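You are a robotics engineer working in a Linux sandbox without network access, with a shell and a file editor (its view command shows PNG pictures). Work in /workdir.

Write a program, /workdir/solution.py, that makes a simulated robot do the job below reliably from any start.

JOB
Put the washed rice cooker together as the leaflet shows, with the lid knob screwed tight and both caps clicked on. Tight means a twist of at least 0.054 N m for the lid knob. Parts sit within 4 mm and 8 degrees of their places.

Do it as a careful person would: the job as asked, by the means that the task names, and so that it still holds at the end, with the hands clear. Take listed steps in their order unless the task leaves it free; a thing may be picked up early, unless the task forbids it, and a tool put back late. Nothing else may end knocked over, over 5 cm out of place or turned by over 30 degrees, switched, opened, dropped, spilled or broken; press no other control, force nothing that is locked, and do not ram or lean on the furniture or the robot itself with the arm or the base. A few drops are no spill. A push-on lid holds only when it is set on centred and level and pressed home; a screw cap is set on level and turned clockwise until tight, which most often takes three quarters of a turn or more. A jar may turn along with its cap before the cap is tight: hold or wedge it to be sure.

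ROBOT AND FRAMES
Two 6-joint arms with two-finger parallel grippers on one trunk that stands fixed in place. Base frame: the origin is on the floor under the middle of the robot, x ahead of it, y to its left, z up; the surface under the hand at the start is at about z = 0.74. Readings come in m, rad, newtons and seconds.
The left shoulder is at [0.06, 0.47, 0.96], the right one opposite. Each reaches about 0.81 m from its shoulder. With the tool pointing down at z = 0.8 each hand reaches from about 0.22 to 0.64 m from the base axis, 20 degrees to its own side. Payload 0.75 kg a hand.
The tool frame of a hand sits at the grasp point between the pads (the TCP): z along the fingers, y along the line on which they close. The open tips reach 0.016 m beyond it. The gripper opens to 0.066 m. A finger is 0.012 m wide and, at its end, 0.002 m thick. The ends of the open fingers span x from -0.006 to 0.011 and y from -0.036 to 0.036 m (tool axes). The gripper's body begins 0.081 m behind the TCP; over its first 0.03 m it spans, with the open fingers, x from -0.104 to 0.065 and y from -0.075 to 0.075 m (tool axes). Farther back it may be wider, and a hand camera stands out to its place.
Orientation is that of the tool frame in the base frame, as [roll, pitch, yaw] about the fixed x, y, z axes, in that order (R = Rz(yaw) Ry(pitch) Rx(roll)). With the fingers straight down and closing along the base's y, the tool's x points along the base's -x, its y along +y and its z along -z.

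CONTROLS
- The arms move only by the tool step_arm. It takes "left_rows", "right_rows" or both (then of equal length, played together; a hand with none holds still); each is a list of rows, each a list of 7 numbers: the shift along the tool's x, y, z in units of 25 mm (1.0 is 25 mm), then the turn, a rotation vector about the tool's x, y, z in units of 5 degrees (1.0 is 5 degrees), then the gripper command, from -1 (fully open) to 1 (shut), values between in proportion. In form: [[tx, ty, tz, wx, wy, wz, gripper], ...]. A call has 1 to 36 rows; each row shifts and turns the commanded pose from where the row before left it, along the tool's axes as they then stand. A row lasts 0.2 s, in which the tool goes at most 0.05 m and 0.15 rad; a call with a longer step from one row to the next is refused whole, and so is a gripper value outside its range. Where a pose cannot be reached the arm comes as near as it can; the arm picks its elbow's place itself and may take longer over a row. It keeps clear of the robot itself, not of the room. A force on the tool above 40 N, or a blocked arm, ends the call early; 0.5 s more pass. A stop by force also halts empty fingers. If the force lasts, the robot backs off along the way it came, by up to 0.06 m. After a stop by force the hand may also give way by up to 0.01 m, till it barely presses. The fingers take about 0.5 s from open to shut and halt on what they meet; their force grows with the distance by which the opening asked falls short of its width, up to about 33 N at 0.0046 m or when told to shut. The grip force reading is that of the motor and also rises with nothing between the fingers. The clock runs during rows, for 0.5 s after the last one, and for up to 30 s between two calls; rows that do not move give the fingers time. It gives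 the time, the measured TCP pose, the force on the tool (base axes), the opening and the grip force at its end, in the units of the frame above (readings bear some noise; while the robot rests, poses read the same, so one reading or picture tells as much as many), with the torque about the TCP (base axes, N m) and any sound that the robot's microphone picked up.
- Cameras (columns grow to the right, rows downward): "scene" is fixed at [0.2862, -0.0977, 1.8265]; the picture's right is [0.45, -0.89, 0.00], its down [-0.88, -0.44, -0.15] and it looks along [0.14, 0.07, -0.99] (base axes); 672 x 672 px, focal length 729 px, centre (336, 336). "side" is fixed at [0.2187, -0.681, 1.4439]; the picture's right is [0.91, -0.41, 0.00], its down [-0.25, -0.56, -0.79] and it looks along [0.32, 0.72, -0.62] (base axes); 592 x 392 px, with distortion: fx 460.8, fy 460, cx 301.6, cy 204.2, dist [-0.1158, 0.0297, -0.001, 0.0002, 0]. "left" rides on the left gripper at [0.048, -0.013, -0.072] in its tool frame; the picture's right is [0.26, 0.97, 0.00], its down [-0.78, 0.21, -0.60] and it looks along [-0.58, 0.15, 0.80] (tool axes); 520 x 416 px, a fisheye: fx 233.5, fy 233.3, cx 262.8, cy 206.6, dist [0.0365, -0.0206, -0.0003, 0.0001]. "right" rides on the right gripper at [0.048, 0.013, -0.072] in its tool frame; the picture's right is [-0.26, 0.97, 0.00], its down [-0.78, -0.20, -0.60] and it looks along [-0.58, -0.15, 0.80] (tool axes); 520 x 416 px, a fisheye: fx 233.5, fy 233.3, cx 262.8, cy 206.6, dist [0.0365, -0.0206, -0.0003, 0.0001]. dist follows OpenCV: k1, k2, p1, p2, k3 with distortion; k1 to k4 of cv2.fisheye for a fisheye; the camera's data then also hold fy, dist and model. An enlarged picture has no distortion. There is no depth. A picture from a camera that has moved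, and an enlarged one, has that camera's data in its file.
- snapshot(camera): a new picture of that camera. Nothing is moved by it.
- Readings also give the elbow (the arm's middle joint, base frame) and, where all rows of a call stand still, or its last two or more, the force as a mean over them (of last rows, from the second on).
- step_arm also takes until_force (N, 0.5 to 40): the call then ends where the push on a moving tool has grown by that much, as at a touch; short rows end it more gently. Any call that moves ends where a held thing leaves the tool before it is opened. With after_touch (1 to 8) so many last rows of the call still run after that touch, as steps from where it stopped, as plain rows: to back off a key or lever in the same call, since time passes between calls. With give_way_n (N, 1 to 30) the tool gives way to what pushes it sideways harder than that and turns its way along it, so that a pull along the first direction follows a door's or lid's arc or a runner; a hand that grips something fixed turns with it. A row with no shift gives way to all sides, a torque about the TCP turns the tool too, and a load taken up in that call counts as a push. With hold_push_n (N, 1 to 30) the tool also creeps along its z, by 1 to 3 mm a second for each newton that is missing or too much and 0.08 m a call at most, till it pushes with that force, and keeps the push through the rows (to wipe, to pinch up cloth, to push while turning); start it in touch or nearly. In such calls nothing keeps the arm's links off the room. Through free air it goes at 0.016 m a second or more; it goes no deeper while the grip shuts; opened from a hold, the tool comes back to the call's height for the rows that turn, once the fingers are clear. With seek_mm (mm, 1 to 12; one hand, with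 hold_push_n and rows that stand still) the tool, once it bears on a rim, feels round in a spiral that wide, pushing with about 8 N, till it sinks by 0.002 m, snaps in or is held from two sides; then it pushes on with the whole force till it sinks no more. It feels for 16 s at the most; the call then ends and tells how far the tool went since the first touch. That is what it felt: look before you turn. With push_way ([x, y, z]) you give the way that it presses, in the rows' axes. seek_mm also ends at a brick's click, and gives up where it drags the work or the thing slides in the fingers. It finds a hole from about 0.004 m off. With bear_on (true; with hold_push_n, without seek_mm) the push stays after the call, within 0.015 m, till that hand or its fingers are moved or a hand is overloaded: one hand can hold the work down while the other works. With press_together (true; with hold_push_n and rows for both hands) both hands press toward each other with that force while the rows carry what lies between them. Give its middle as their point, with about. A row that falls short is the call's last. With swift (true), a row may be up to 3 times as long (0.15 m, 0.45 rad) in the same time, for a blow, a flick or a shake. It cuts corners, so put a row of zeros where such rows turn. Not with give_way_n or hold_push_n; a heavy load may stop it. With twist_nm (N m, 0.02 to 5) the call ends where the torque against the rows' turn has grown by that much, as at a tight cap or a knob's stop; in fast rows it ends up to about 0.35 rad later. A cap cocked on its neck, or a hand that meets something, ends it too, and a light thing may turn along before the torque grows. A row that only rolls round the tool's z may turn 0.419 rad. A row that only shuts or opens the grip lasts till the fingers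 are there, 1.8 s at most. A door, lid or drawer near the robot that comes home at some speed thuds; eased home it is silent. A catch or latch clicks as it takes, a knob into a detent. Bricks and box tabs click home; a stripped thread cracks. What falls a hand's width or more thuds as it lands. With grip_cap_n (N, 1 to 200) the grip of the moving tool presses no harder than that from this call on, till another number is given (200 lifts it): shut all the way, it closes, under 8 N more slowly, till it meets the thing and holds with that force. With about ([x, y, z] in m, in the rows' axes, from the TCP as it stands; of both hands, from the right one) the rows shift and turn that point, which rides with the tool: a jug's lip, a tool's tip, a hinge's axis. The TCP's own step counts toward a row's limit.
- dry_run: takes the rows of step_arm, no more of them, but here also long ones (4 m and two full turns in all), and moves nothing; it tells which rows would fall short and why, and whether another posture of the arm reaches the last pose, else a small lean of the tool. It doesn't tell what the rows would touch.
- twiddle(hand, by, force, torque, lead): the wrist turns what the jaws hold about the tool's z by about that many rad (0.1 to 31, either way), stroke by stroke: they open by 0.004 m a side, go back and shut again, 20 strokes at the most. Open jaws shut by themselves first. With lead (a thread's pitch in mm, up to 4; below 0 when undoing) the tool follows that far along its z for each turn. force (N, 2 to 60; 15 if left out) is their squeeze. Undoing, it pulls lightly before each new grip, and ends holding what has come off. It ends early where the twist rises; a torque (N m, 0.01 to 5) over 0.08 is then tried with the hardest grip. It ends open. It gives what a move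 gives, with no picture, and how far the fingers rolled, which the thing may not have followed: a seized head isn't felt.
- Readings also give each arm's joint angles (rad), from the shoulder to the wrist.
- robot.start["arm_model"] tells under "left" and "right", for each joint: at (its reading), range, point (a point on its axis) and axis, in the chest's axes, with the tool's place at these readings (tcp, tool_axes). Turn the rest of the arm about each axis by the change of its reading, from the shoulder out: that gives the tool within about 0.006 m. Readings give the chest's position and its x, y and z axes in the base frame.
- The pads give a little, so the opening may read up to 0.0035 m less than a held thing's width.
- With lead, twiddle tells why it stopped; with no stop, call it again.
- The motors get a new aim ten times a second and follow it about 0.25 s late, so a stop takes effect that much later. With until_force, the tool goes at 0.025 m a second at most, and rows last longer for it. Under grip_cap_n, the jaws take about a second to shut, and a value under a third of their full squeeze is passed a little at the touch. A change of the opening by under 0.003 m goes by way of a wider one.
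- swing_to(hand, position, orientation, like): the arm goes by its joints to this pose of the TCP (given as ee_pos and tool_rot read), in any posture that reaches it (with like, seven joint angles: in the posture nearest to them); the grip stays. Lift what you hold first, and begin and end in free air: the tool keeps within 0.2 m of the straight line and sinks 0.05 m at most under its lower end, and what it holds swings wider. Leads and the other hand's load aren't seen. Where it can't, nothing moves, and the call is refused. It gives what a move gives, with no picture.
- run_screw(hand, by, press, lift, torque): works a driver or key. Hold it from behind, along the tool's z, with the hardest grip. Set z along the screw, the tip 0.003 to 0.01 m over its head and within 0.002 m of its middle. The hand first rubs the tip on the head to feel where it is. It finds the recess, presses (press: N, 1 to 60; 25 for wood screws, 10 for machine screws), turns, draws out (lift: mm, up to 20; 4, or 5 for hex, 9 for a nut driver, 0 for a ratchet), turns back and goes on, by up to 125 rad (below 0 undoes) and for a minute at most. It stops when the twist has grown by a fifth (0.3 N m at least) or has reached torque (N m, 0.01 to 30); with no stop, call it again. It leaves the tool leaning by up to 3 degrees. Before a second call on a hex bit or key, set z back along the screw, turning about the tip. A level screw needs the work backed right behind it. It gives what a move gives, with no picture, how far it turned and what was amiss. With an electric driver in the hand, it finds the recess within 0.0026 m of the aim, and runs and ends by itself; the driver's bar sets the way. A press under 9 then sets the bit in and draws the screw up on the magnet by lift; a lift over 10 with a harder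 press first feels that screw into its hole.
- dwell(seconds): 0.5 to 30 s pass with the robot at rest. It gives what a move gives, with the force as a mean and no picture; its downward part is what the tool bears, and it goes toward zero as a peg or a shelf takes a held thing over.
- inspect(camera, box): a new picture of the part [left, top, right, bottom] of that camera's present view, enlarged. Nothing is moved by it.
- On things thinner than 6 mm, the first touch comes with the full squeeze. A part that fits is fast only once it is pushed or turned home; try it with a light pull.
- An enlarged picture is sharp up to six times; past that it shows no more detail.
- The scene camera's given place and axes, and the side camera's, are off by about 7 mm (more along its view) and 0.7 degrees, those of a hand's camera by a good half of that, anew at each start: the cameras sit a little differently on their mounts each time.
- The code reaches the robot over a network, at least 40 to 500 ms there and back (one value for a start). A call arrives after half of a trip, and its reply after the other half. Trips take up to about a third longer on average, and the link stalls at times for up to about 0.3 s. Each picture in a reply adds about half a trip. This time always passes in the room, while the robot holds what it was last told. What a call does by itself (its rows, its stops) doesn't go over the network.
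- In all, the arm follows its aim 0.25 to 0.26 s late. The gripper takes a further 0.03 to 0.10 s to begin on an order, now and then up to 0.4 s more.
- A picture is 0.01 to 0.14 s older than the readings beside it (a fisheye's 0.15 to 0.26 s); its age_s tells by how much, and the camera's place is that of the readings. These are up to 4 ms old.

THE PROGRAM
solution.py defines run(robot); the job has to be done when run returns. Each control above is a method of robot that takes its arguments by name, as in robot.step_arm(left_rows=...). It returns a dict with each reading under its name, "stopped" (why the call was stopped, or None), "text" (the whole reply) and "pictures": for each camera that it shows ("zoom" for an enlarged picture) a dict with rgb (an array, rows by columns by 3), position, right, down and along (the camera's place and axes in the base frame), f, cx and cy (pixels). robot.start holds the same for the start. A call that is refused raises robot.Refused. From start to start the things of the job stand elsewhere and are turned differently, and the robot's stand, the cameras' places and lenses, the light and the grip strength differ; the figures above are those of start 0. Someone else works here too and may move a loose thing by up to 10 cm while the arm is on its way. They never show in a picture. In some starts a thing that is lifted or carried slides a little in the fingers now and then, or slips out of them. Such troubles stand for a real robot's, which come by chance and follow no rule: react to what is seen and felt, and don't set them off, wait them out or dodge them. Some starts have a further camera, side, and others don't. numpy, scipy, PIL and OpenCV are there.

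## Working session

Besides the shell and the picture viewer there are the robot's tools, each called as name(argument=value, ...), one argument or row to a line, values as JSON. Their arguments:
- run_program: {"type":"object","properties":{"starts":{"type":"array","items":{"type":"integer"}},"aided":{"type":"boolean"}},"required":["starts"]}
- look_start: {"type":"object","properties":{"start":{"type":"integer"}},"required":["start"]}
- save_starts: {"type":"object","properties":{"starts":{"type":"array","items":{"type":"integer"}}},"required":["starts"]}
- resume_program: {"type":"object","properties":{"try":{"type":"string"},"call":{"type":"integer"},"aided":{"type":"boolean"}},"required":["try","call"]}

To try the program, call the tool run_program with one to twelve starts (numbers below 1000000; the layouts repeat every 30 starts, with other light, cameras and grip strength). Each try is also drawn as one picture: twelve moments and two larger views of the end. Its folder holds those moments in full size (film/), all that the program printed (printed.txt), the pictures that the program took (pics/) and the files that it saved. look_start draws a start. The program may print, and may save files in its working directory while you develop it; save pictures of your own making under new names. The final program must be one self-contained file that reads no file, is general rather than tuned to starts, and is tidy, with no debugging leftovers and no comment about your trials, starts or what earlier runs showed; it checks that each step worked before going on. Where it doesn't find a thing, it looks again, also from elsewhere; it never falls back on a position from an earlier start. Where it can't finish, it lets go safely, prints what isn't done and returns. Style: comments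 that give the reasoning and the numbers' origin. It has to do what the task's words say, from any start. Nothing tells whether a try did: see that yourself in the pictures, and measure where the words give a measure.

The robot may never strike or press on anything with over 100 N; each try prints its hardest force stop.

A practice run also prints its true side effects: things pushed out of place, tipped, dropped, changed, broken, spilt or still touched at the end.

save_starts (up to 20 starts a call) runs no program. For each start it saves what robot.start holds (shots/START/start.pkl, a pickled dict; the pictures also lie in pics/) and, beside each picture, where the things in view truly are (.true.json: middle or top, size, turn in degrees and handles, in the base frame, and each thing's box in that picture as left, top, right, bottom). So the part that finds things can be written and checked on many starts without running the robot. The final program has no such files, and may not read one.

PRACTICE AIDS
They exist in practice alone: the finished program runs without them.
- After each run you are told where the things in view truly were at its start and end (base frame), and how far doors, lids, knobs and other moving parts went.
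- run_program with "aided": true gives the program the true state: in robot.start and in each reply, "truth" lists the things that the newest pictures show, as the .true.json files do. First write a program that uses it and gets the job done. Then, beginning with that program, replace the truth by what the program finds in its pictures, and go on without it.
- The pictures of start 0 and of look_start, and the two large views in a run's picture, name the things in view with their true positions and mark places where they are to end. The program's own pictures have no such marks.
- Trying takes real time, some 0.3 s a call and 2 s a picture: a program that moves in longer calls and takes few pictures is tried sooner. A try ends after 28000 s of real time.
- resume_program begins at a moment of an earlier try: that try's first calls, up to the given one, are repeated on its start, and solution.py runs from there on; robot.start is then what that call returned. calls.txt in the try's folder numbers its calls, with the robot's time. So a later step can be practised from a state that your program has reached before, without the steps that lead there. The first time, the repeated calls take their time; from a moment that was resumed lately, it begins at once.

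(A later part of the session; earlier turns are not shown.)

run_program(
  starts=[62,66,64,60],
  aided=true,
)

```text
start 62: the program ran to its end; ended at 2424 s after 1319 calls; force stops 0; side effects: none; picture: runs/037_start62/film.png
truly, at the start (base frame, m): inner pot middle [0.586, 0.279, 0.789], turned -90.0 degrees; steam basket middle [0.419, 0.279, 0.768], turned -90.0 degrees; cooker lid middle [0.542, -0.163, 0.769], turned -35.0 degrees; drip cup middle [0.413, -0.013, 0.769], turned -124.0 degrees; paddle holder middle [0.392, -0.063, 0.771], turned -93.0 degrees; rice paddle middle [0.406, -0.222, 0.824], turned -90.0 degrees; lid knob middle [0.324, -0.158, 0.757], turned 102.0 degrees; vent cap middle [0.414, -0.189, 0.757], turned -32.0 degrees; switch cap middle [0.356, 0.08, 0.757], turned 114.0 degrees; tamari flask middle [0.366, -0.355, 0.756], turned -87.0 degrees; mirin flask middle [0.441, -0.355, 0.756], turned -94.0 degrees; starch packet middle [0.521, -0.353, 0.758], turned -85.0 degrees; walnut board middle [0.501, 0.054, 0.761], turned -90.0 degrees; rice cooker middle [0.551, 0.065, 0.802], turned -90.0 degrees; sesame tin middle [0.606, -0.31, 0.759], turned -82.0 degrees
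truly, at the end (base frame, m): inner pot middle [0.572, 0.049, 0.834], turned 164.0 degrees; steam basket middle [0.574, 0.047, 0.867], turned -98.0 degrees; cooker lid middle [0.575, 0.046, 0.889], turned -89.0 degrees; drip cup middle [0.572, 0.151, 0.819], turned -91.0 degrees; paddle holder middle [0.568, -0.046, 0.821], turned -91.0 degrees; rice paddle middle [0.41, -0.15, 0.772], turned 90.0 degrees; lid knob middle [0.575, 0.046, 0.908], turned 166.0 degrees; vent cap middle [0.613, 0.047, 0.9], turned 152.0 degrees; switch cap middle [0.473, 0.053, 0.801], turned 88.0 degrees; tamari flask middle [0.366, -0.355, 0.756], turned -87.0 degrees; brown carton left bottom flap middle [0.386, -0.525, 0.748], turned to 0.0 degrees (shut 90.0, open 0.0); brown carton front bottom flap middle [0.382, -0.555, 0.742], turned to 0.0 degrees (shut 90.0, open 0.0); dinner tray middle [0.444, 0.534, 0.749], turned -90.0 degrees; mirin flask middle [0.441, -0.355, 0.756], turned -94.0 degrees; brown carton left wall middle [0.466, -0.525, 0.748], turned to 2.0 degrees (shut 90.0, open 0.0); brown carton middle [0.466, -0.555, 0.742], turned -90.0 degrees
truly, parts that move: brown carton left bottom flap turns from 90 (shut) to 0 (open) degrees: 0 at the start, 0 to 0 on the way, 0 at the end; brown carton front bottom flap turns from 90 (shut) to 0 (open) degrees: 0 at the start, 0 to 0 on the way, 0 at the end; brown carton left wall turns from 90 (shut) to 0 (open) degrees: 2 at the start, 2 to 2 on the way, 2 at the end
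one; looking again
vent cap: stopped in row 22 (left hand): the held thing left the tool; the commanded pose is now the measured one; looking again
vent cap: the fingers do not hold it; looking again
vent cap: the fingers do not hold it; looking again
vent cap: the fingers do not hold it; looking again
vent cap: the fingers do not hold it; looking again
paddle: the paddle holder is not where it should be; looking again
paddle: no way to take the paddle to its place; looking again
paddle: no way to take the paddle to its place; looking again
paddle: no way to take the paddle to its place; looking again
paddle: no way to take the paddle to its place; looking again
paddle: no way to take the paddle to its place; looking again
paddle: no way to take the paddle to its place; looking again
paddle: no way to take the paddle to its place; looking again
paddle: no way to take the paddle to its place; looking again
paddle: no way to take the paddle to its place; looking again
paddle: no way to take the paddle to its place; looking again
paddle: no way to take the paddle to its place; looking again
vent cap: the vent is not to be seen; looking again
vent cap: the vent cap did not click; looking again
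vent cap: the cooker is not to be seen; looking again
vent cap: the cooker is not to be seen; looking again
vent cap: the cooker is not to be seen; looking again
vent cap: the cooker is not to be seen; looking again
vent cap: the cooker is not to be seen; looking again
vent cap: the cooker is not to be seen; looking again
vent cap: the cooker is not to be seen; looking again
vent cap: the cooker is not to be seen; looking again
vent cap: the cooker is not to be seen; looking again
vent cap: the cooker is not to be seen; looking again
paddle holder: the cooker is not to be seen; looking again
paddle holder: the cooker is not to be seen; looking again
paddle holder: the cooker is not to be seen; looking again
paddle holder: the cooker is not to be seen; looking again
paddle holder: the cooker is not to be seen; looking again
paddle holder: the cooker is not to be seen; looking again
paddle holder: the cooker is not to be seen; looking again
paddle holder: the cooker is not to be seen; looking again
paddle holder: the cooker is not to be seen; looking again
paddle holder: the cooker is not to be seen; looking again
paddle holder: the cooker is not to be seen; looking again
paddle holder: the cooker is not to be seen; looking again
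Not done: vent cap, paddle holder, paddle.

start 66: the program ran to its end; ended at 1247 s after 871 calls; force stops 0; side effects: none; picture: runs/037_start66/film.png
truly, at the start (base frame, m): inner pot middle [0.536, 0.329, 0.789], turned -90.0 degrees; steam basket middle [0.324, 0.322, 0.768], turned -76.0 degrees; cooker lid middle [0.506, -0.135, 0.769], turned 16.0 degrees; drip cup middle [0.352, 0.147, 0.769], turned 101.0 degrees; paddle holder middle [0.298, -0.108, 0.771], turned 116.0 degrees; rice paddle middle [0.356, -0.172, 0.824], turned -90.0 degrees; lid knob middle [0.36, 0.007, 0.761], turned 96.0 degrees; vent cap middle [0.343, 0.213, 0.757], turned 143.0 degrees; switch cap middle [0.375, -0.113, 0.757], turned 72.0 degrees; tamari flask middle [0.316, -0.305, 0.756], turned -87.0 degrees; mirin flask middle [0.391, -0.305, 0.756], turned -94.0 degrees; starch packet middle [0.471, -0.303, 0.758], turned -85.0 degrees; sesame tin middle [0.556, -0.26, 0.759], turned -82.0 degrees; rice cooker middle [0.501, 0.115, 0.802], turned -90.0 degrees; walnut board middle [0.451, 0.104, 0.761], turned -90.0 degrees; ginger tin middle [0.561, -0.34, 0.76], turned -102.0 degrees
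truly, at the end (base frame, m): inner pot middle [0.517, 0.107, 0.834], turned -153.0 degrees; steam basket middle [0.515, 0.108, 0.867], turned -139.0 degrees; cooker lid middle [0.513, 0.109, 0.889], turned -91.0 degrees; drip cup middle [0.518, 0.209, 0.819], turned 89.0 degrees; paddle holder middle [0.515, 0.011, 0.821], turned -91.0 degrees; rice paddle middle [0.354, -0.093, 0.771], turned 90.0 degrees; lid knob middle [0.513, 0.109, 0.908], turned 111.0 degrees; vent cap middle [0.551, 0.108, 0.9], turned 127.0 degrees; switch cap middle [0.419, 0.11, 0.801], turned 86.0 degrees; brown carton left bottom flap middle [0.336, -0.475, 0.748], turned to 0.0 degrees (shut 90.0, open 0.0); brown carton front bottom flap middle [0.332, -0.505, 0.742], turned to 0.0 degrees (shut 90.0, open 0.0); brown carton left wall middle [0.416, -0.475, 0.748], turned to 2.0 degrees (shut 90.0, open 0.0); tamari flask middle [0.316, -0.305, 0.756], turned -87.0 degrees; brown carton middle [0.416, -0.505, 0.742], turned -90.0 degrees; dinner tray middle [0.394, 0.584, 0.749], turned -90.0 degrees; mirin flask middle [0.391, -0.305, 0.756], turned -94.0 degrees
truly, parts that move: brown carton left bottom flap turns from 90 (shut) to 0 (open) degrees: 0 at the start, 0 to 0 on the way, 0 at the end; brown carton front bottom flap turns from 90 (shut) to 0 (open) degrees: 0 at the start, 0 to 0 on the way, 0 at the end; brown carton left wall turns from 90 (shut) to 0 (open) degrees: 2 at the start, 2 to 2 on the way, 2 at the end; brown carton left top flap turns from 90 (shut) to 0 (open) degrees: 0 at the start, 0 to 0 on the way, 0 at the end; brown carton front top flap turns from 90 (shut) to 0 (open) degrees: 0 at the start, 0 to 0 on the way, 0 at the end
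paddle holder: the paddle holder is not where it should be; looking again
paddle: the paddle holder is not where it should be; looking again
paddle: no way to take the paddle to its place; looking again
paddle: the paddle is not where it should be; looking again
paddle: no way to take the paddle to its place; looking again
paddle: no way to take the paddle to its place; looking again
paddle: no way to take the paddle to its place; looking again
paddle: no way to take the paddle to its place; looking again
paddle: no way to take the paddle to its place; looking again
paddle: no way to take the paddle to its place; looking again
paddle: no way to take the paddle to its place; looking again
paddle: no way to take the paddle to its place; looking again
paddle: no way to take the paddle to its place; looking again
Not done: paddle.

start 64: the program ran to its end; ended at 1954 s after 1117 calls; force stops 0; side effects: none; picture: runs/037_start64/film.png
truly, at the start (base frame, m): inner pot middle [0.536, 0.229, 0.789], turned -90.0 degrees; steam basket middle [0.369, 0.229, 0.768], turned -90.0 degrees; cooker lid middle [0.583, -0.185, 0.769], turned -91.0 degrees; drip cup middle [0.313, -0.045, 0.769], turned 96.0 degrees; paddle holder middle [0.292, 0.008, 0.771], turned -106.0 degrees; rice paddle middle [0.356, -0.272, 0.824], turned -90.0 degrees; lid knob middle [0.352, -0.201, 0.761], turned 173.0 degrees; vent cap middle [0.354, -0.003, 0.757], turned -92.0 degrees; switch cap middle [0.458, -0.149, 0.757], turned 161.0 degrees; tamari flask middle [0.316, -0.405, 0.756], turned -87.0 degrees; mirin flask middle [0.391, -0.405, 0.756], turned -94.0 degrees; rice cooker middle [0.501, 0.015, 0.802], turned -90.0 degrees; walnut board middle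 [0.451, 0.004, 0.761], turned -90.0 degrees; starch packet middle [0.471, -0.403, 0.758], turned -85.0 degrees; sesame tin middle [0.556, -0.36, 0.759], turned -82.0 degrees; ginger tin middle [0.561, -0.44, 0.76], turned -102.0 degrees
truly, at the end (base frame, m): inner pot middle [0.515, 0.003, 0.834], turned 163.0 degrees; steam basket middle [0.515, 0.005, 0.867], turned -171.0 degrees; cooker lid middle [0.517, 0.005, 0.889], turned -89.0 degrees; drip cup middle [0.517, 0.105, 0.819], turned 89.0 degrees; paddle holder middle [0.515, -0.093, 0.821], turned -90.0 degrees; rice paddle middle [0.515, -0.102, 0.876], turned -89.0 degrees; lid knob middle [0.517, 0.005, 0.908], turned -133.0 degrees; vent cap middle [0.555, 0.005, 0.9], turned -91.0 degrees; switch cap middle [0.419, 0.004, 0.801], turned 89.0 degrees; tamari flask middle [0.316, -0.405, 0.756], turned -87.0 degrees; mirin flask middle [0.391, -0.405, 0.756], turned -94.0 degrees; dinner tray middle [0.394, 0.484, 0.749], turned -90.0 degrees; brown carton left bottom flap middle [0.336, -0.575, 0.748], turned to 0.0 degrees (shut 90.0, open 0.0); starch packet middle [0.471, -0.403, 0.758], turned -85.0 degrees; brown carton front bottom flap middle [0.332, -0.605, 0.742], turned to 0.0 degrees (shut 90.0, open 0.0); brown carton left wall middle [0.416, -0.575, 0.748], turned to 2.0 degrees (shut 90.0, open 0.0)
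truly, parts that move: brown carton left bottom flap turns from 90 (shut) to 0 (open) degrees: 0 at the start, 0 to 0 on the way, 0 at the end; brown carton left wall turns from 90 (shut) to 0 (open) degrees: 2 at the start, 2 to 2 on the way, 2 at the end; brown carton front bottom flap turns from 90 (shut) to 0 (open) degrees: 0 at the start, 0 to 0 on the way, 0 at the end
lid knob: the lid is not where it should be; looking again
lid knob: the lid is not where it should be; looking again
lid knob: the lid is not where it should be; looking again
lid knob: the lid is not where it should be; looking again
lid knob: the lid is not where it should be; looking again
lid knob: the lid is not where it should be; looking again
lid knob: the lid is not where it should be; looking again
lid knob: the lid is not where it should be; looking again
lid knob: the lid is not where it should be; looking again
lid knob: the lid is not where it should be; looking again
lid knob: the lid is not where it should be; looking again
vent cap: the lid is not where it should be; looking again
vent cap: the lid is not where it should be; looking again
vent cap: the vent is not to be seen; looking again
Not done: lid knob.

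start 60: the program ran to its end; ended at 1361 s after 802 calls; force stops 0; side effects: none; picture: runs/037_start60/film.png
truly, at the start (base frame, m): inner pot middle [0.536, 0.279, 0.789], turned -90.0 degrees; steam basket middle [0.369, 0.279, 0.768], turned -90.0 degrees; cooker lid middle [0.623, -0.178, 0.768], turned 93.0 degrees; drip cup middle [0.352, 0.161, 0.769], turned 36.0 degrees; paddle holder middle [0.337, -0.057, 0.771], turned 12.0 degrees; rice paddle middle [0.356, -0.222, 0.824], turned -90.0 degrees; lid knob middle [0.262, 0.022, 0.755], turned 96.0 degrees; vent cap middle [0.406, -0.237, 0.757], turned -154.0 degrees; switch cap middle [0.265, 0.226, 0.748], turned -109.0 degrees; rice cooker middle [0.501, 0.065, 0.802], turned -90.0 degrees; walnut board middle [0.451, 0.054, 0.761], turned -90.0 degrees; tamari flask middle [0.316, -0.355, 0.756], turned -87.0 degrees; mirin flask middle [0.391, -0.355, 0.756], turned -94.0 degrees; white cruet middle [0.666, 0.269, 0.778], turned -50.0 degrees; green teacup middle [0.674, 0.189, 0.773], turned -90.0 degrees; starch packet middle [0.471, -0.353, 0.758], turned -85.0 degrees
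truly, at the end (base frame, m): inner pot middle [0.515, 0.057, 0.834], turned -44.0 degrees; steam basket middle [0.517, 0.056, 0.867], turned -51.0 degrees; cooker lid middle [0.517, 0.056, 0.889], turned -89.0 degrees; drip cup middle [0.514, 0.157, 0.819], turned -89.0 degrees; paddle holder middle [0.518, -0.042, 0.821], turned -90.0 degrees; rice paddle middle [0.429, -0.106, 0.754], turned -6.0 degrees; lid knob middle [0.517, 0.056, 0.908], turned -148.0 degrees; vent cap middle [0.555, 0.057, 0.9], turned -108.0 degrees; switch cap middle [0.42, 0.053, 0.801], turned 91.0 degrees; tamari flask middle [0.316, -0.355, 0.756], turned -87.0 degrees; brown carton left bottom flap middle [0.336, -0.525, 0.748], turned to 0.0 degrees (shut 90.0, open 0.0); mirin flask middle [0.391, -0.355, 0.756], turned -94.0 degrees; brown carton front bottom flap middle [0.332, -0.555, 0.742], turned to 0.0 degrees (shut 90.0, open 0.0); dinner tray middle [0.394, 0.534, 0.749], turned -90.0 degrees; brown carton left wall middle [0.416, -0.525, 0.748], turned to 2.0 degrees (shut 90.0, open 0.0); brown carton middle [0.416, -0.555, 0.742], turned -90.0 degrees
truly, parts that move: brown carton left bottom flap turns from 90 (shut) to 0 (open) degrees: 0 at the start, 0 to 0 on the way, 0 at the end; brown carton front bottom flap turns from 90 (shut) to 0 (open) degrees: 0 at the start, 0 to 0 on the way, 0 at the end; brown carton left wall turns from 90 (shut) to 0 (open) degrees: 2 at the start, 2 to 2 on the way, 2 at the end
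paddle: the paddle is not where it should be; looking again
paddle: the paddle is not where it should be; looking again
paddle: no way to take the paddle to its place; looking again
paddle: no way to take the paddle to its place; looking again
paddle: no way to take the paddle to its place; looking again
paddle: no way to take the paddle to its place; looking again
paddle: no way to take the paddle to its place; looking again
paddle: no way to take the paddle to its place; looking again
paddle: no way to take the paddle to its place; looking again
paddle: no way to take the paddle to its place; looking again
paddle: no way to take the paddle to its place; looking again
paddle: no way to take the paddle to its place; looking again
Not done: paddle.
```

```bash
cd /workdir && wc -l src/*.py && ls runs | tail -12 && cat src/90_job.py
```

```text
   101 src/10_math.py
   165 src/20_shape.py
   220 src/30_view.py
   340 src/40_arm.py
    75 src/50_things.py
    66 src/55_room.py
   151 src/60_cell.py
   196 src/70_plan.py
   126 src/74_find.py
   210 src/75_survey.py
   240 src/80_hands.py
   180 src/90_job.py
  2070 total
035_start2
035_start3
035_start4
035_start5
036_start32
036_start33
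036_start34
036_start35
037_start60
037_start62
037_start64
037_start66


# ---------------------------------------------------------------- the job

THREAD = 1080 * DEG  # the knob starts 3 mm above its seat and sinks 1 mm a turn


class Job(Hands):
    """Fits the parts in the leaflet's order and checks each."""

    def __init__(self, robot):
        super().__init__(robot)
        self.fast = set()  # the caps that have snapped, and the knob once it is tight
        self.wound = 0.0  # how far the knob has been screwed on

    def prepare(self):
        """Finds the cooker, learns the arms' errors, and finds the parts, the large ones first."""
        for arm in self.arms:
            arm.follow([self.rest_joints(arm)])
        if not any(self.find_cooker(radius) for radius in (0.09, 0.05, 0.14)):
            raise Trouble('the cooker is not to be seen')
        self.things['unknown'] = Thing('unknown', Shape().block(cuboid(-300, 200, -400, 400, 0, 150), spacing=0), np.eye(4))
        for arm in self.arms:
            self.calibrate(arm)
            self.park(arm)
        del self.things['unknown']
        TAG[0] = 'survey'
        for part in sorted(self.parts, key=lambda part: -part.radius):
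            with contextlib.suppress(Trouble):  # it is looked for again when its turn comes
                self.find(part)

    def bring_home(self, part):
        """Makes the next move that the part needs."""
        goal = raised(self.home(part), part.proud)
        if part.name == 'lid':
            goal = goal @ spin(Z * 3 * DEG)  # the knob will drag it round by about as much
        moves = plan(self.arms, part, self.obstacles(part.name), goal)
        if part.name == 'vent cap' and (not moves or moves[-1].cost > VENT_LIMIT) and abs(self.lid_turn()) < 0.5:
            return self.screw(self.handy_turn(part))
        if not moves:
            raise Trouble(f'no way to take the {part.name} to its place')
        note('=====', part.name, *[desc(m) for m in moves])
        try:
            held = self.take(part, moves[0])
            if held:
                self.put(part, moves[0], held)
        except Trouble:
            part.shun(moves[0].row)
            raise

    def lid_turn(self):
        return wrap(heading(self.things['lid'].pose[:3, 0]) - heading(self.things['cooker'].pose[:3, 0]))

    def handy_turn(self, cap):
        """Behind the knob the vent may be out of reach. This is the turn of the lid that brings it best to hand."""
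        lid, costs = self.things['lid'], {}
        for angle in np.array([-60, 60, -90, 90, -120, 120]) * DEG:
            turned = lid.at(lid.pose @ spin(Z * (angle - self.lid_turn())))
            goal = raised(turned.pose @ inverse(lid.home) @ cap.home, cap.proud)
            moves = plan(self.arms, cap, self.obstacles(cap.name, 'lid') + [turned], goal)
            costs[angle] = sum(move.cost + MOVE_COST for move in moves) + abs(angle) if moves else np.inf
        note('handy', costs)
        return min(costs, key=costs.get)

    def screw(self, wanted=0.0):
        """Screws the knob tight, and leaves the lid centred and at the wanted turn.

        The lid is held by nothing but its friction under the hand's push, so it turns along as soon as the twist
        passes that friction's. This shows that the knob is tight and keeps the thread from harm.
        """
        lid, knob, cooker = (self.things[name] for name in ('lid', 'lid knob', 'cooker'))
        TAG[0] = 'screw'
        self.sight_lid()
        aside, proven = np.zeros(3), False
        for _ in range(16):
            before, off_centre = self.lid_turn(), (lid.pose - cooker.pose)[:3, 3] * [1, 1, 0]
            off = wrap(before - wanted)
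            if proven and abs(off) < (10 if wanted else 3) * DEG and (wanted or norm(off_centre) < 2 * MM):
                return
            if knob.name not in self.fast:
                angle, push = -np.clip(max(THREAD - self.wound + 5 * DEG, (self.wound - THREAD) / 2), 15 * DEG, 330 * DEG), 6
            elif off > 4 * DEG:
                angle, push = -off, 10
            else:  # back, with no push, to a little beyond its place, so that the last turn is a tightening one
                angle, push = 8 * DEG - off, 0
            axis = np.r_[cooker.pose[:2, 3], knob.home[2, 3]] + aside
            turned = self.turn_knob(axis, angle, push)
            self.sight_lid()
            followed = wrap(self.lid_turn() - before - turned / 2) + turned / 2
            self.wound -= turned - followed
            note('TURNED', np.array([turned, followed, self.wound, self.lid_turn()]) / DEG, 'centre', (lid.pose - cooker.pose)[:2, 3] * 1e3); tr(self)
            proven = angle < 0 and push > 6 and followed / turned > 0.6
            if followed / turned > 0.6 or -followed > 4 * DEG - 0.02 * turned:
                self.fast.add(knob.name)
            else:
                self.fast.discard(knob.name)
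            aside = np.clip(aside - 0.5 * (lid.pose - cooker.pose)[:3, 3] * [1, 1, 0], -3 * MM, 3 * MM)
        raise Trouble('the knob would not come tight with the lid in place')

    def fasten(self, part):
        """Screws or clicks on a part that sits in its place."""
        if part.name == 'lid knob' and part.name not in self.fast:
            self.screw()
        if part.name.endswith('cap') and part.name not in self.fast:
            if not any('snap' in arm.heard for arm in self.arms):
                self.press(part)
            self.fast.add(part.name)
        if part.name == 'vent cap' and abs(self.lid_turn()) > 4 * DEG:
            self.screw()

    def fit(self, part):
        """Goes on with a part until it is in its place and fast. Tells whether it is."""
        look = self.check
        for arm in self.arms:
            arm.heard = ''
        for _ in range(12):
            try:
                if look:
                    TAG[0] = 'check'
                    self.check_cooker()
                    look(part)
                    look = None
                if self.seated(part):
                    self.settle(part)
                    self.fasten(part)
                    return True
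                self.fast.discard(part.name)
                self.bring_home(part)
            except (Trouble, self.robot.Refused) as trouble:
                print(f'{part.name}: {trouble}; looking again'); note('TROUBLE', trouble)
                self.recover()
                look = self.find
        return False

    def work(self):
        """Fits all parts, then looks over the ones that show. Gives the names of those that are not done."""
        done = {'cooker': True}
        for part in self.parts:
            done[part.name] = done[part.base] and self.fit(part)
            note('FIT', part.name, done[part.name], self.fast); tr(self, part.name); save_state(self, f's{self.parts.index(part) + 1}.pkl')
        for part in self.parts:
            if done[part.name] and part.name not in ('inner pot', 'steam basket', 'lid'):
                done[part.name] = self.fit(part)
        return [name for name in done if not done[name]]

    def recover(self):
        """Sets down what a hand still holds where it came from, and frees both hands."""
        if self.in_hand:
            arm, held, origin = self.in_hand
            self.in_hand = None
            try:
                arm.check_hold(arm.width)
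                tool = origin @ inverse(held.pose)
                arm.line(raised(arm.pose(), held.depth + 0.01), pace=0.012)
                self.come_over(arm, raised(tool, held.depth + 0.02), held)
                arm.lower(tool, PAD, 1.5 * MM)
            except Trouble:
                pass
        for arm in self.arms:
            for _ in range(3):
                try:
                    if not self.parked(arm):
                        arm.set_fingers(arm.width + 0.008)
                        arm.line(backed(arm.pose(), 0.04), pace=0.012)
                        self.park(arm)
                    break
                except Trouble:
                    pass


def run(robot):
    job = Job(robot)
    try:
        job.prepare()
        left = job.work()
    except (Trouble, robot.Refused) as trouble:
        print(f'Stopped: {trouble}.')
        left = [part.name for part in job.parts if not job.seated(part)]
    job.recover()
    print('Not done: ' + ', '.join(left) + '.' if left else 'The rice cooker is put together.')
```

```bash
cd /workdir && cat src/80_hands.py
```

```text
# ---------------------------------------------------------------- handling parts

KNOB_HOLD = 17.5 * MM  # high on the knob, so that the fingers pass over the vent and its cap


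class Hands(Survey):
    """Takes parts, sets them down, presses and turns them."""

    def hand_views(self, arm, point, radius, wide=False, load=None):
        """An enlarged picture of a ball, and the whole picture if that is asked for or the ball is too near."""
        close = arm.close_view(point, radius)
        wide = wide or not close or radius > 0.6 * norm(point - arm.eye_pose()[:3, 3])
        views = [view for view in (close, wide and arm.view()) if view]
        for view in views:
            view.screens += self.screens(point, load and load.name) + ([(load.shape, view.tool @ load.pose)] if load else [])
        return views

    def sight_part(self, arm, part, loose):
        """Finds a part anew with the camera of the hand that is over it. A loose one may lean or stand at another height."""
        views = self.hand_views(arm, part.centre, part.radius + 0.014)
        spread = sizes([3, 3, 2 if loose else 0.6], [5 if loose else 0.4] * 2 + [0.1 if part.order > 2 else 6])
        spread = doubts(part.pose, frame(part.pose[:3, :3], part.centre) if part.order > 2 and tilt(part.pose) < 1 else
                        shift(part.centre), spread)
        fit = locate(views, part.shape, [part.pose], spread, 0.008, level=True)
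        note('look', part.name, round(fit.score, 2), fit.count, gap(part.pose, fit.pose) * 1e3); mark(views, part.shape, fit.pose)
        if fit.score < SEEN:
            raise Trouble(f'the {part.name} is not where it should be')
        part.pose = fit.pose

    def widest(self, part, tool, width, least):
        """The widest opening around a part that leaves the fingers room."""
        openings = np.minimum(width + np.linspace(WIDE_GAP, least, 5), OPEN)
        free = np.array([clearance(tool[None], hand_balls(o), self.obstacles(part.name), 2.5 * MM)[0] for o in openings])
        return openings[(free > free[-1] - 0.3 * MM).argmax()]

    def come_over(self, arm, tool, load=None):
        for other in self.arms:
            if other is not arm:
                self.park(other)
        self.travel(arm, arm.solve(tool), load, pace=0.03 if load else 0.045)

    def take(self, part, move):
        """Lifts a part and gives it as it sits in the hand; None if a close look calls for another grasp."""
        arm, planned = move.arm, part.pose
        TAG[0] = 'pick'
        arm.opening = self.widest(part, move.pick, move.width, TIGHT_GAP)
        self.come_over(arm, backed(move.pick, 0.04))
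        self.sight_part(arm, part, loose=not part.lies_flat)
        tool = part.pose @ move.grasp
        free = clearance(tool[None], hand_balls(move.width + TIGHT_GAP), self.obstacles(part.name))[0]
        if norm(gap(planned, part.pose)[3:]) > 12 * DEG or arm.room(arm.solve(tool)) < -0.03 or free < -1.5 * MM:
            return None
        miss = arm.lower(tool, PAD, 0.5 * MM, within=1.2 * MM, way=way_out(tool))
        note('pick miss', miss * 1e3)
        arm.grip(move.width)
        st(arm, 'shut')
        # Shutting centres the part between the pads and turns it square to them.
        off = gap(shift(PAD), inverse(tool) @ arm.pose() @ shift(PAD)) * [1, 0, 1, 0, 1, 0]
        held = part.at(inverse(move.grasp @ nudged(shift(PAD), off) @ shift(-PAD)))
        self.in_hand = arm, held, part.pose
        sunk = part.name == 'paddle' or norm(part.centre[:2] - self.home(part)[:2, 3]) < 0.02
        arm.line(raised(arm.pose(), max(0.03, sunk * part.depth + 0.015)), pace=0.012)
        st(arm, 'lifted')
        arm.check_hold(move.width)
        return held

    def sight_held(self, views, held):
        """Finds how the part sits in the fingers: it may have slid between the pads, or turned about their line."""
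        view = views[-1] if held.radius > 0.05 else views[0]
        pads = view.tool @ shift(PAD)

        def fit_from(dx, dz, angle):
            pose = pads @ frame(turns(Y, angle * DEG), [dx * MM, 0, dz * MM]) @ shift(-PAD) @ held.pose
            spread = doubts(pose, pads, sizes([1.5, 0.4, 1.5], [2, 5, 2]))
            fit = refine([view], held.shape, pose, spread, (20, 14, 9, 6, 4, 3))
            return fit.score - 0.03 * bool(dx or dz or angle), fit

        fits = [fit_from(*start) for start in itertools.product((0, -4, 4), (0, -4, 4), (0, -10, 10))]
        if max(worth for worth, _ in fits) < 0.35:
            fits += [fit_from(*start) for start in itertools.product((-9, -4, 0, 4, 9), (-9, 0, 5, 10), (-32, -20, 0, 20, 32))]
        fit = max(fits, key=lambda f: f[0])[1]
        note('held', round(fits[0][1].score, 2), round(fit.score, 2), fit.count, gap(held.pose, inverse(view.tool) @ fit.pose) * 1e3); mark([view], held.shape, fit.pose)
        if fit.score < SEEN:
            raise Trouble(f'the {held.name} sits askew in the fingers')
        held.pose = inverse(view.tool) @ fit.pose
        for view in views:
            view.screens[-1] = (held.shape, view.tool @ held.pose)

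    def sight_base(self, views, part):
        """How far the thing that will carry the part is seen from where it should be, as this arm has it."""
        base = self.things[part.base]
        wobble = 3 if part.name == 'paddle' else 0.5  # the holder hangs loosely on its tongue
        spread = sizes([2, 2, 1], [wobble, wobble, 0.01 if base.order > 2 else 1.5])
        fit = refine(views, base.shape, base.pose, doubts(base.pose, shift(base.centre), spread), (14, 9, 6, 4, 3))
        note('base', base.name, round(fit.score, 2), fit.count, gap(base.pose, fit.pose) * 1e3); mark(views, base.shape, fit.pose)
        if fit.score < SEEN and base.order <= 2:  # the round ones are mostly hidden by what goes into them
            raise Trouble(f'the {base.name} is not where it should be')
        return fit.pose @ inverse(base.pose) if fit.score > SEEN else np.eye(4)

    def put(self, part, move, held):
        """Brings the held part over its goal, looks at both, and lets it down."""
        arm, goal = move.arm, move.goal
        fitting = norm((goal - self.home(part))[:3, 3]) < 0.01
        depth = part.depth * fitting
        TAG[0] = 'put'
        for each in self.arms:
            each.heard = ''

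        def look():
            arm.check_hold(move.width)
            views = self.hand_views(arm, carry(arm.pose() @ held.pose, held.middle * [1, 1, 0.3]), part.radius + 0.025, fitting, held)
            self.sight_held(views, held)
            return views

        if fitting:
            self.tried.add(part.name)
        self.come_over(arm, raised(goal @ inverse(held.pose), depth + 0.028), held)
        for _ in range(4):
            arm.lower(goal @ inverse(held.pose), held.pose[:3, 3], depth + 0.014, within=3 * MM)
            views = look()
            aim = upright(self.sight_base(views, part) @ goal, depth) if fitting else goal
            tool = aim @ inverse(held.pose)
            way = np.array([raised(goal @ inverse(held.pose), height) for height in (0, depth / 2, depth)])
            free = clearance(way, hand_balls(move.width), self.obstacles(part.name)).min()
            note('room', arm.room(arm.solve(way)), 'free %.1f' % (free * 1e3), 'elbow %.2f' % arm.joints[2])
            if arm.room(arm.solve(way)).min() < -0.06 or free < -1 * MM:
                raise Trouble(f'the {part.name} has turned too far in the fingers')
            if self.seat(arm, tool, held.pose[:3, 3], depth):
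                if not (fitting and part.proud):
                    break
                # A small part that has merely been pushed back in the fingers would fall off when let go.
                look()
                if carry(arm.pose(), held.pose[:3, 3])[2] - aim[2, 3] < depth - 3 * MM:
                    break
            arm.line(raised(tool, depth + 0.028), pace=0.012)
        else:
            raise Trouble(f'the {part.name} would not go in')
        part.pose, part.lies_flat = goal @ inverse(aim) @ upright(arm.pose() @ held.pose, 0) if fitting else goal, not fitting
        part.pose[2, 3] = goal[2, 3]
        self.let_go(arm, part, move.width)
        TAG[0] = 'after'
        self.sight_part(arm, part, loose=fitting)

    def seat(self, arm, goal, foot, depth):
        """Lets a part down. Where it meets a rim, it is lifted and tried again a little aside. Tells whether it is in."""
        # A picture tells least along its line of sight, so the search is widest that way.
        sight = turns(Z, heading(goal[:3, 3] - arm.eye_pose(goal)[:3, 3]))
        height, wedged = depth, 0
        for peck in range(9):
            aside = turns(Z, 2.4 * peck)[:, 0] * np.sqrt(peck)  # turns of the golden angle cover a disc evenly
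            aim = shift(sight @ (aside * [0.7 * MM, 0.4 * MM, 0])) @ goal
            miss = arm.lower(aim, foot, height + 2.5 * MM, within=0.5 * MM if depth < 0.012 or peck else 1 * MM)
            note('peck', peck, (aim - goal)[:2, 3] * 1e3, 'hover', miss * 1e3)
            height = arm.sink(aim, foot, depth - 3 * MM)
            wedged += height < depth - 4 * MM
            if height < 3 * MM or wedged > 2 or not depth:
                return True
        return False

    def let_go(self, arm, part, width):
        arm.set_fingers(self.widest(part, arm.pose(), width, DROP_GAP))
        self.in_hand = None
        st(arm, 'open')
        arm.line(backed(arm.pose(), 0.04), pace=0.012)

    def press(self, cap):
        """Presses on a cap with the shut fingertips, harder and harder till it snaps."""
        # The switch stands out beyond the foot of the light cooker, which tips unless the push is drawn inward.
        outer = cap.base == 'cooker'
        inward = self.things['cooker'].pose[:3, 0] * 1.2 * MM * outer
        spot = (2 * outer, 0, cap.high[2] / MM + 7.7)  # the tips reach 7.7 mm below the pads' middle
        presser = Part(cap.name, cap.shape, cap.base, (0, 0, 0), 0, 1, [(spot, axis, 0, 0) for axis in around(12)])
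        place = self.home(cap)
        place[2, 3] += 1.4 * MM  # so high a cap stands until it snaps
        moves = cheapest([station(self.arms, presser, place, 0.02)] * 2, self.obstacles(cap.name), most=1)
        if not moves:
            raise Trouble(f'the {cap.name} is out of reach')
        arm, tool = moves[0].arm, moves[0].pick
        note('press', desc(moves[0]))
        TAG[0] = 'press'
        arm.opening = 0.004
        self.come_over(arm, raised(tool, 0.03))
        arm.lower(tool, PAD, 2 * MM, within=1.2 * MM)
        for push in range(4, 23, 3):
            miss = arm.miss(tool, PAD) * [1, 1, 0, 1, 1, 1]
            miss[:3] += inward * (push > 4)
            arm.creep(miss, PAD, push=push)
            note('push', push, arm.miss(tool, PAD) * 1e3); st(arm)
            if 'snap' in arm.heard or arm.miss(tool, PAD)[2] > 6 * MM:  # so low, the cooker tips or the tips slid off
                break
        arm.line(raised(arm.pose(), 0.04), pace=0.006)
        if 'snap' not in arm.heard:
            raise Trouble(f'the {cap.name} did not click')

    def sweep(self, point):
        """The arm and the poses of the widest stroke about a point, anticlockwise and 3 degrees apart.

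        The knob is too far off for a hand that points straight down, so the hand leans and swings round it.
        """
        best = -np.inf, None, None
        for arm, lean in itertools.product(self.arms, np.arange(20, 66, 5) * DEG):
            courses = heading(point - carry(arm.origin, arm.shoulder)) + np.arange(-60, 61, 3) * DEG
            tools = tool_pose(point, courses, lean) @ shift(-PAD)
            able = np.minimum(*[arm.room(arm.solve(raised(tools, height))) for height in (0, 0.02)]) > 0.1
            able &= clearance(tools, hand_balls(0.044), self.obstacles('lid knob', 'lid', 'vent cap')) > 0.008
            first, last = np.flatnonzero(np.r_[True, ~able[:21]])[-1], 20 + np.flatnonzero(np.r_[~able[20:], True])[0]
            if (last - first) * 3 * DEG - 0.6 * lean > best[0] and last - first > 3:
                best = (last - first) * 3 * DEG - 0.6 * lean, arm, tools[first:last]
        if best[1] is None:
            raise Trouble('the knob is out of reach')
        return best[1:]

    def turn_knob(self, axis, angle, push):
        """Turns the knob about an upright axis, stroke by stroke, pressing it down. Gives how far the hand turned it."""
        point = axis + Z * KNOB_HOLD
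        arm, tools = self.sweep(point)
        span = (len(tools) - 1) * 3 * DEG
        strokes = int(np.ceil(abs(angle) / span))
        middle = spin(Z * span / 2) @ shift(-point) @ tools[0]
        path = frame(turns(Z, np.linspace(-0.5, 0.5, len(tools)) * angle / strokes), point) @ middle
        note('strokes', arm.name, strokes, angle / strokes / DEG, 'lean', 180 - tilt(path[0]) / DEG)
        arm.opening, turned = 0.044, 0.0
        self.come_over(arm, raised(path[0], 0.03))
        for stroke in range(strokes):
            if stroke:
                arm.follow(arm.solve(raised(path[::-1], 6 * MM)))
            miss = arm.lower(path[0], PAD, 1 * MM, within=1.5 * MM)
            arm.grip(0.032)
            arm.creep(np.zeros(6), PAD, push=push)
            st(arm, 'push')
            before = arm.pose()
            arm.follow(arm.solve(raised(path[1:], -miss[2])), pace=0.024 if abs(angle) > 0.5 else 0.006, push=push)
            st(arm, 'turn')
            turned += gap(before, arm.pose())[5]
            arm.follow([arm.joints])
            arm.set_fingers(0.044)
        arm.line(raised(arm.pose(), 0.03), pace=0.012)
        return turned
```

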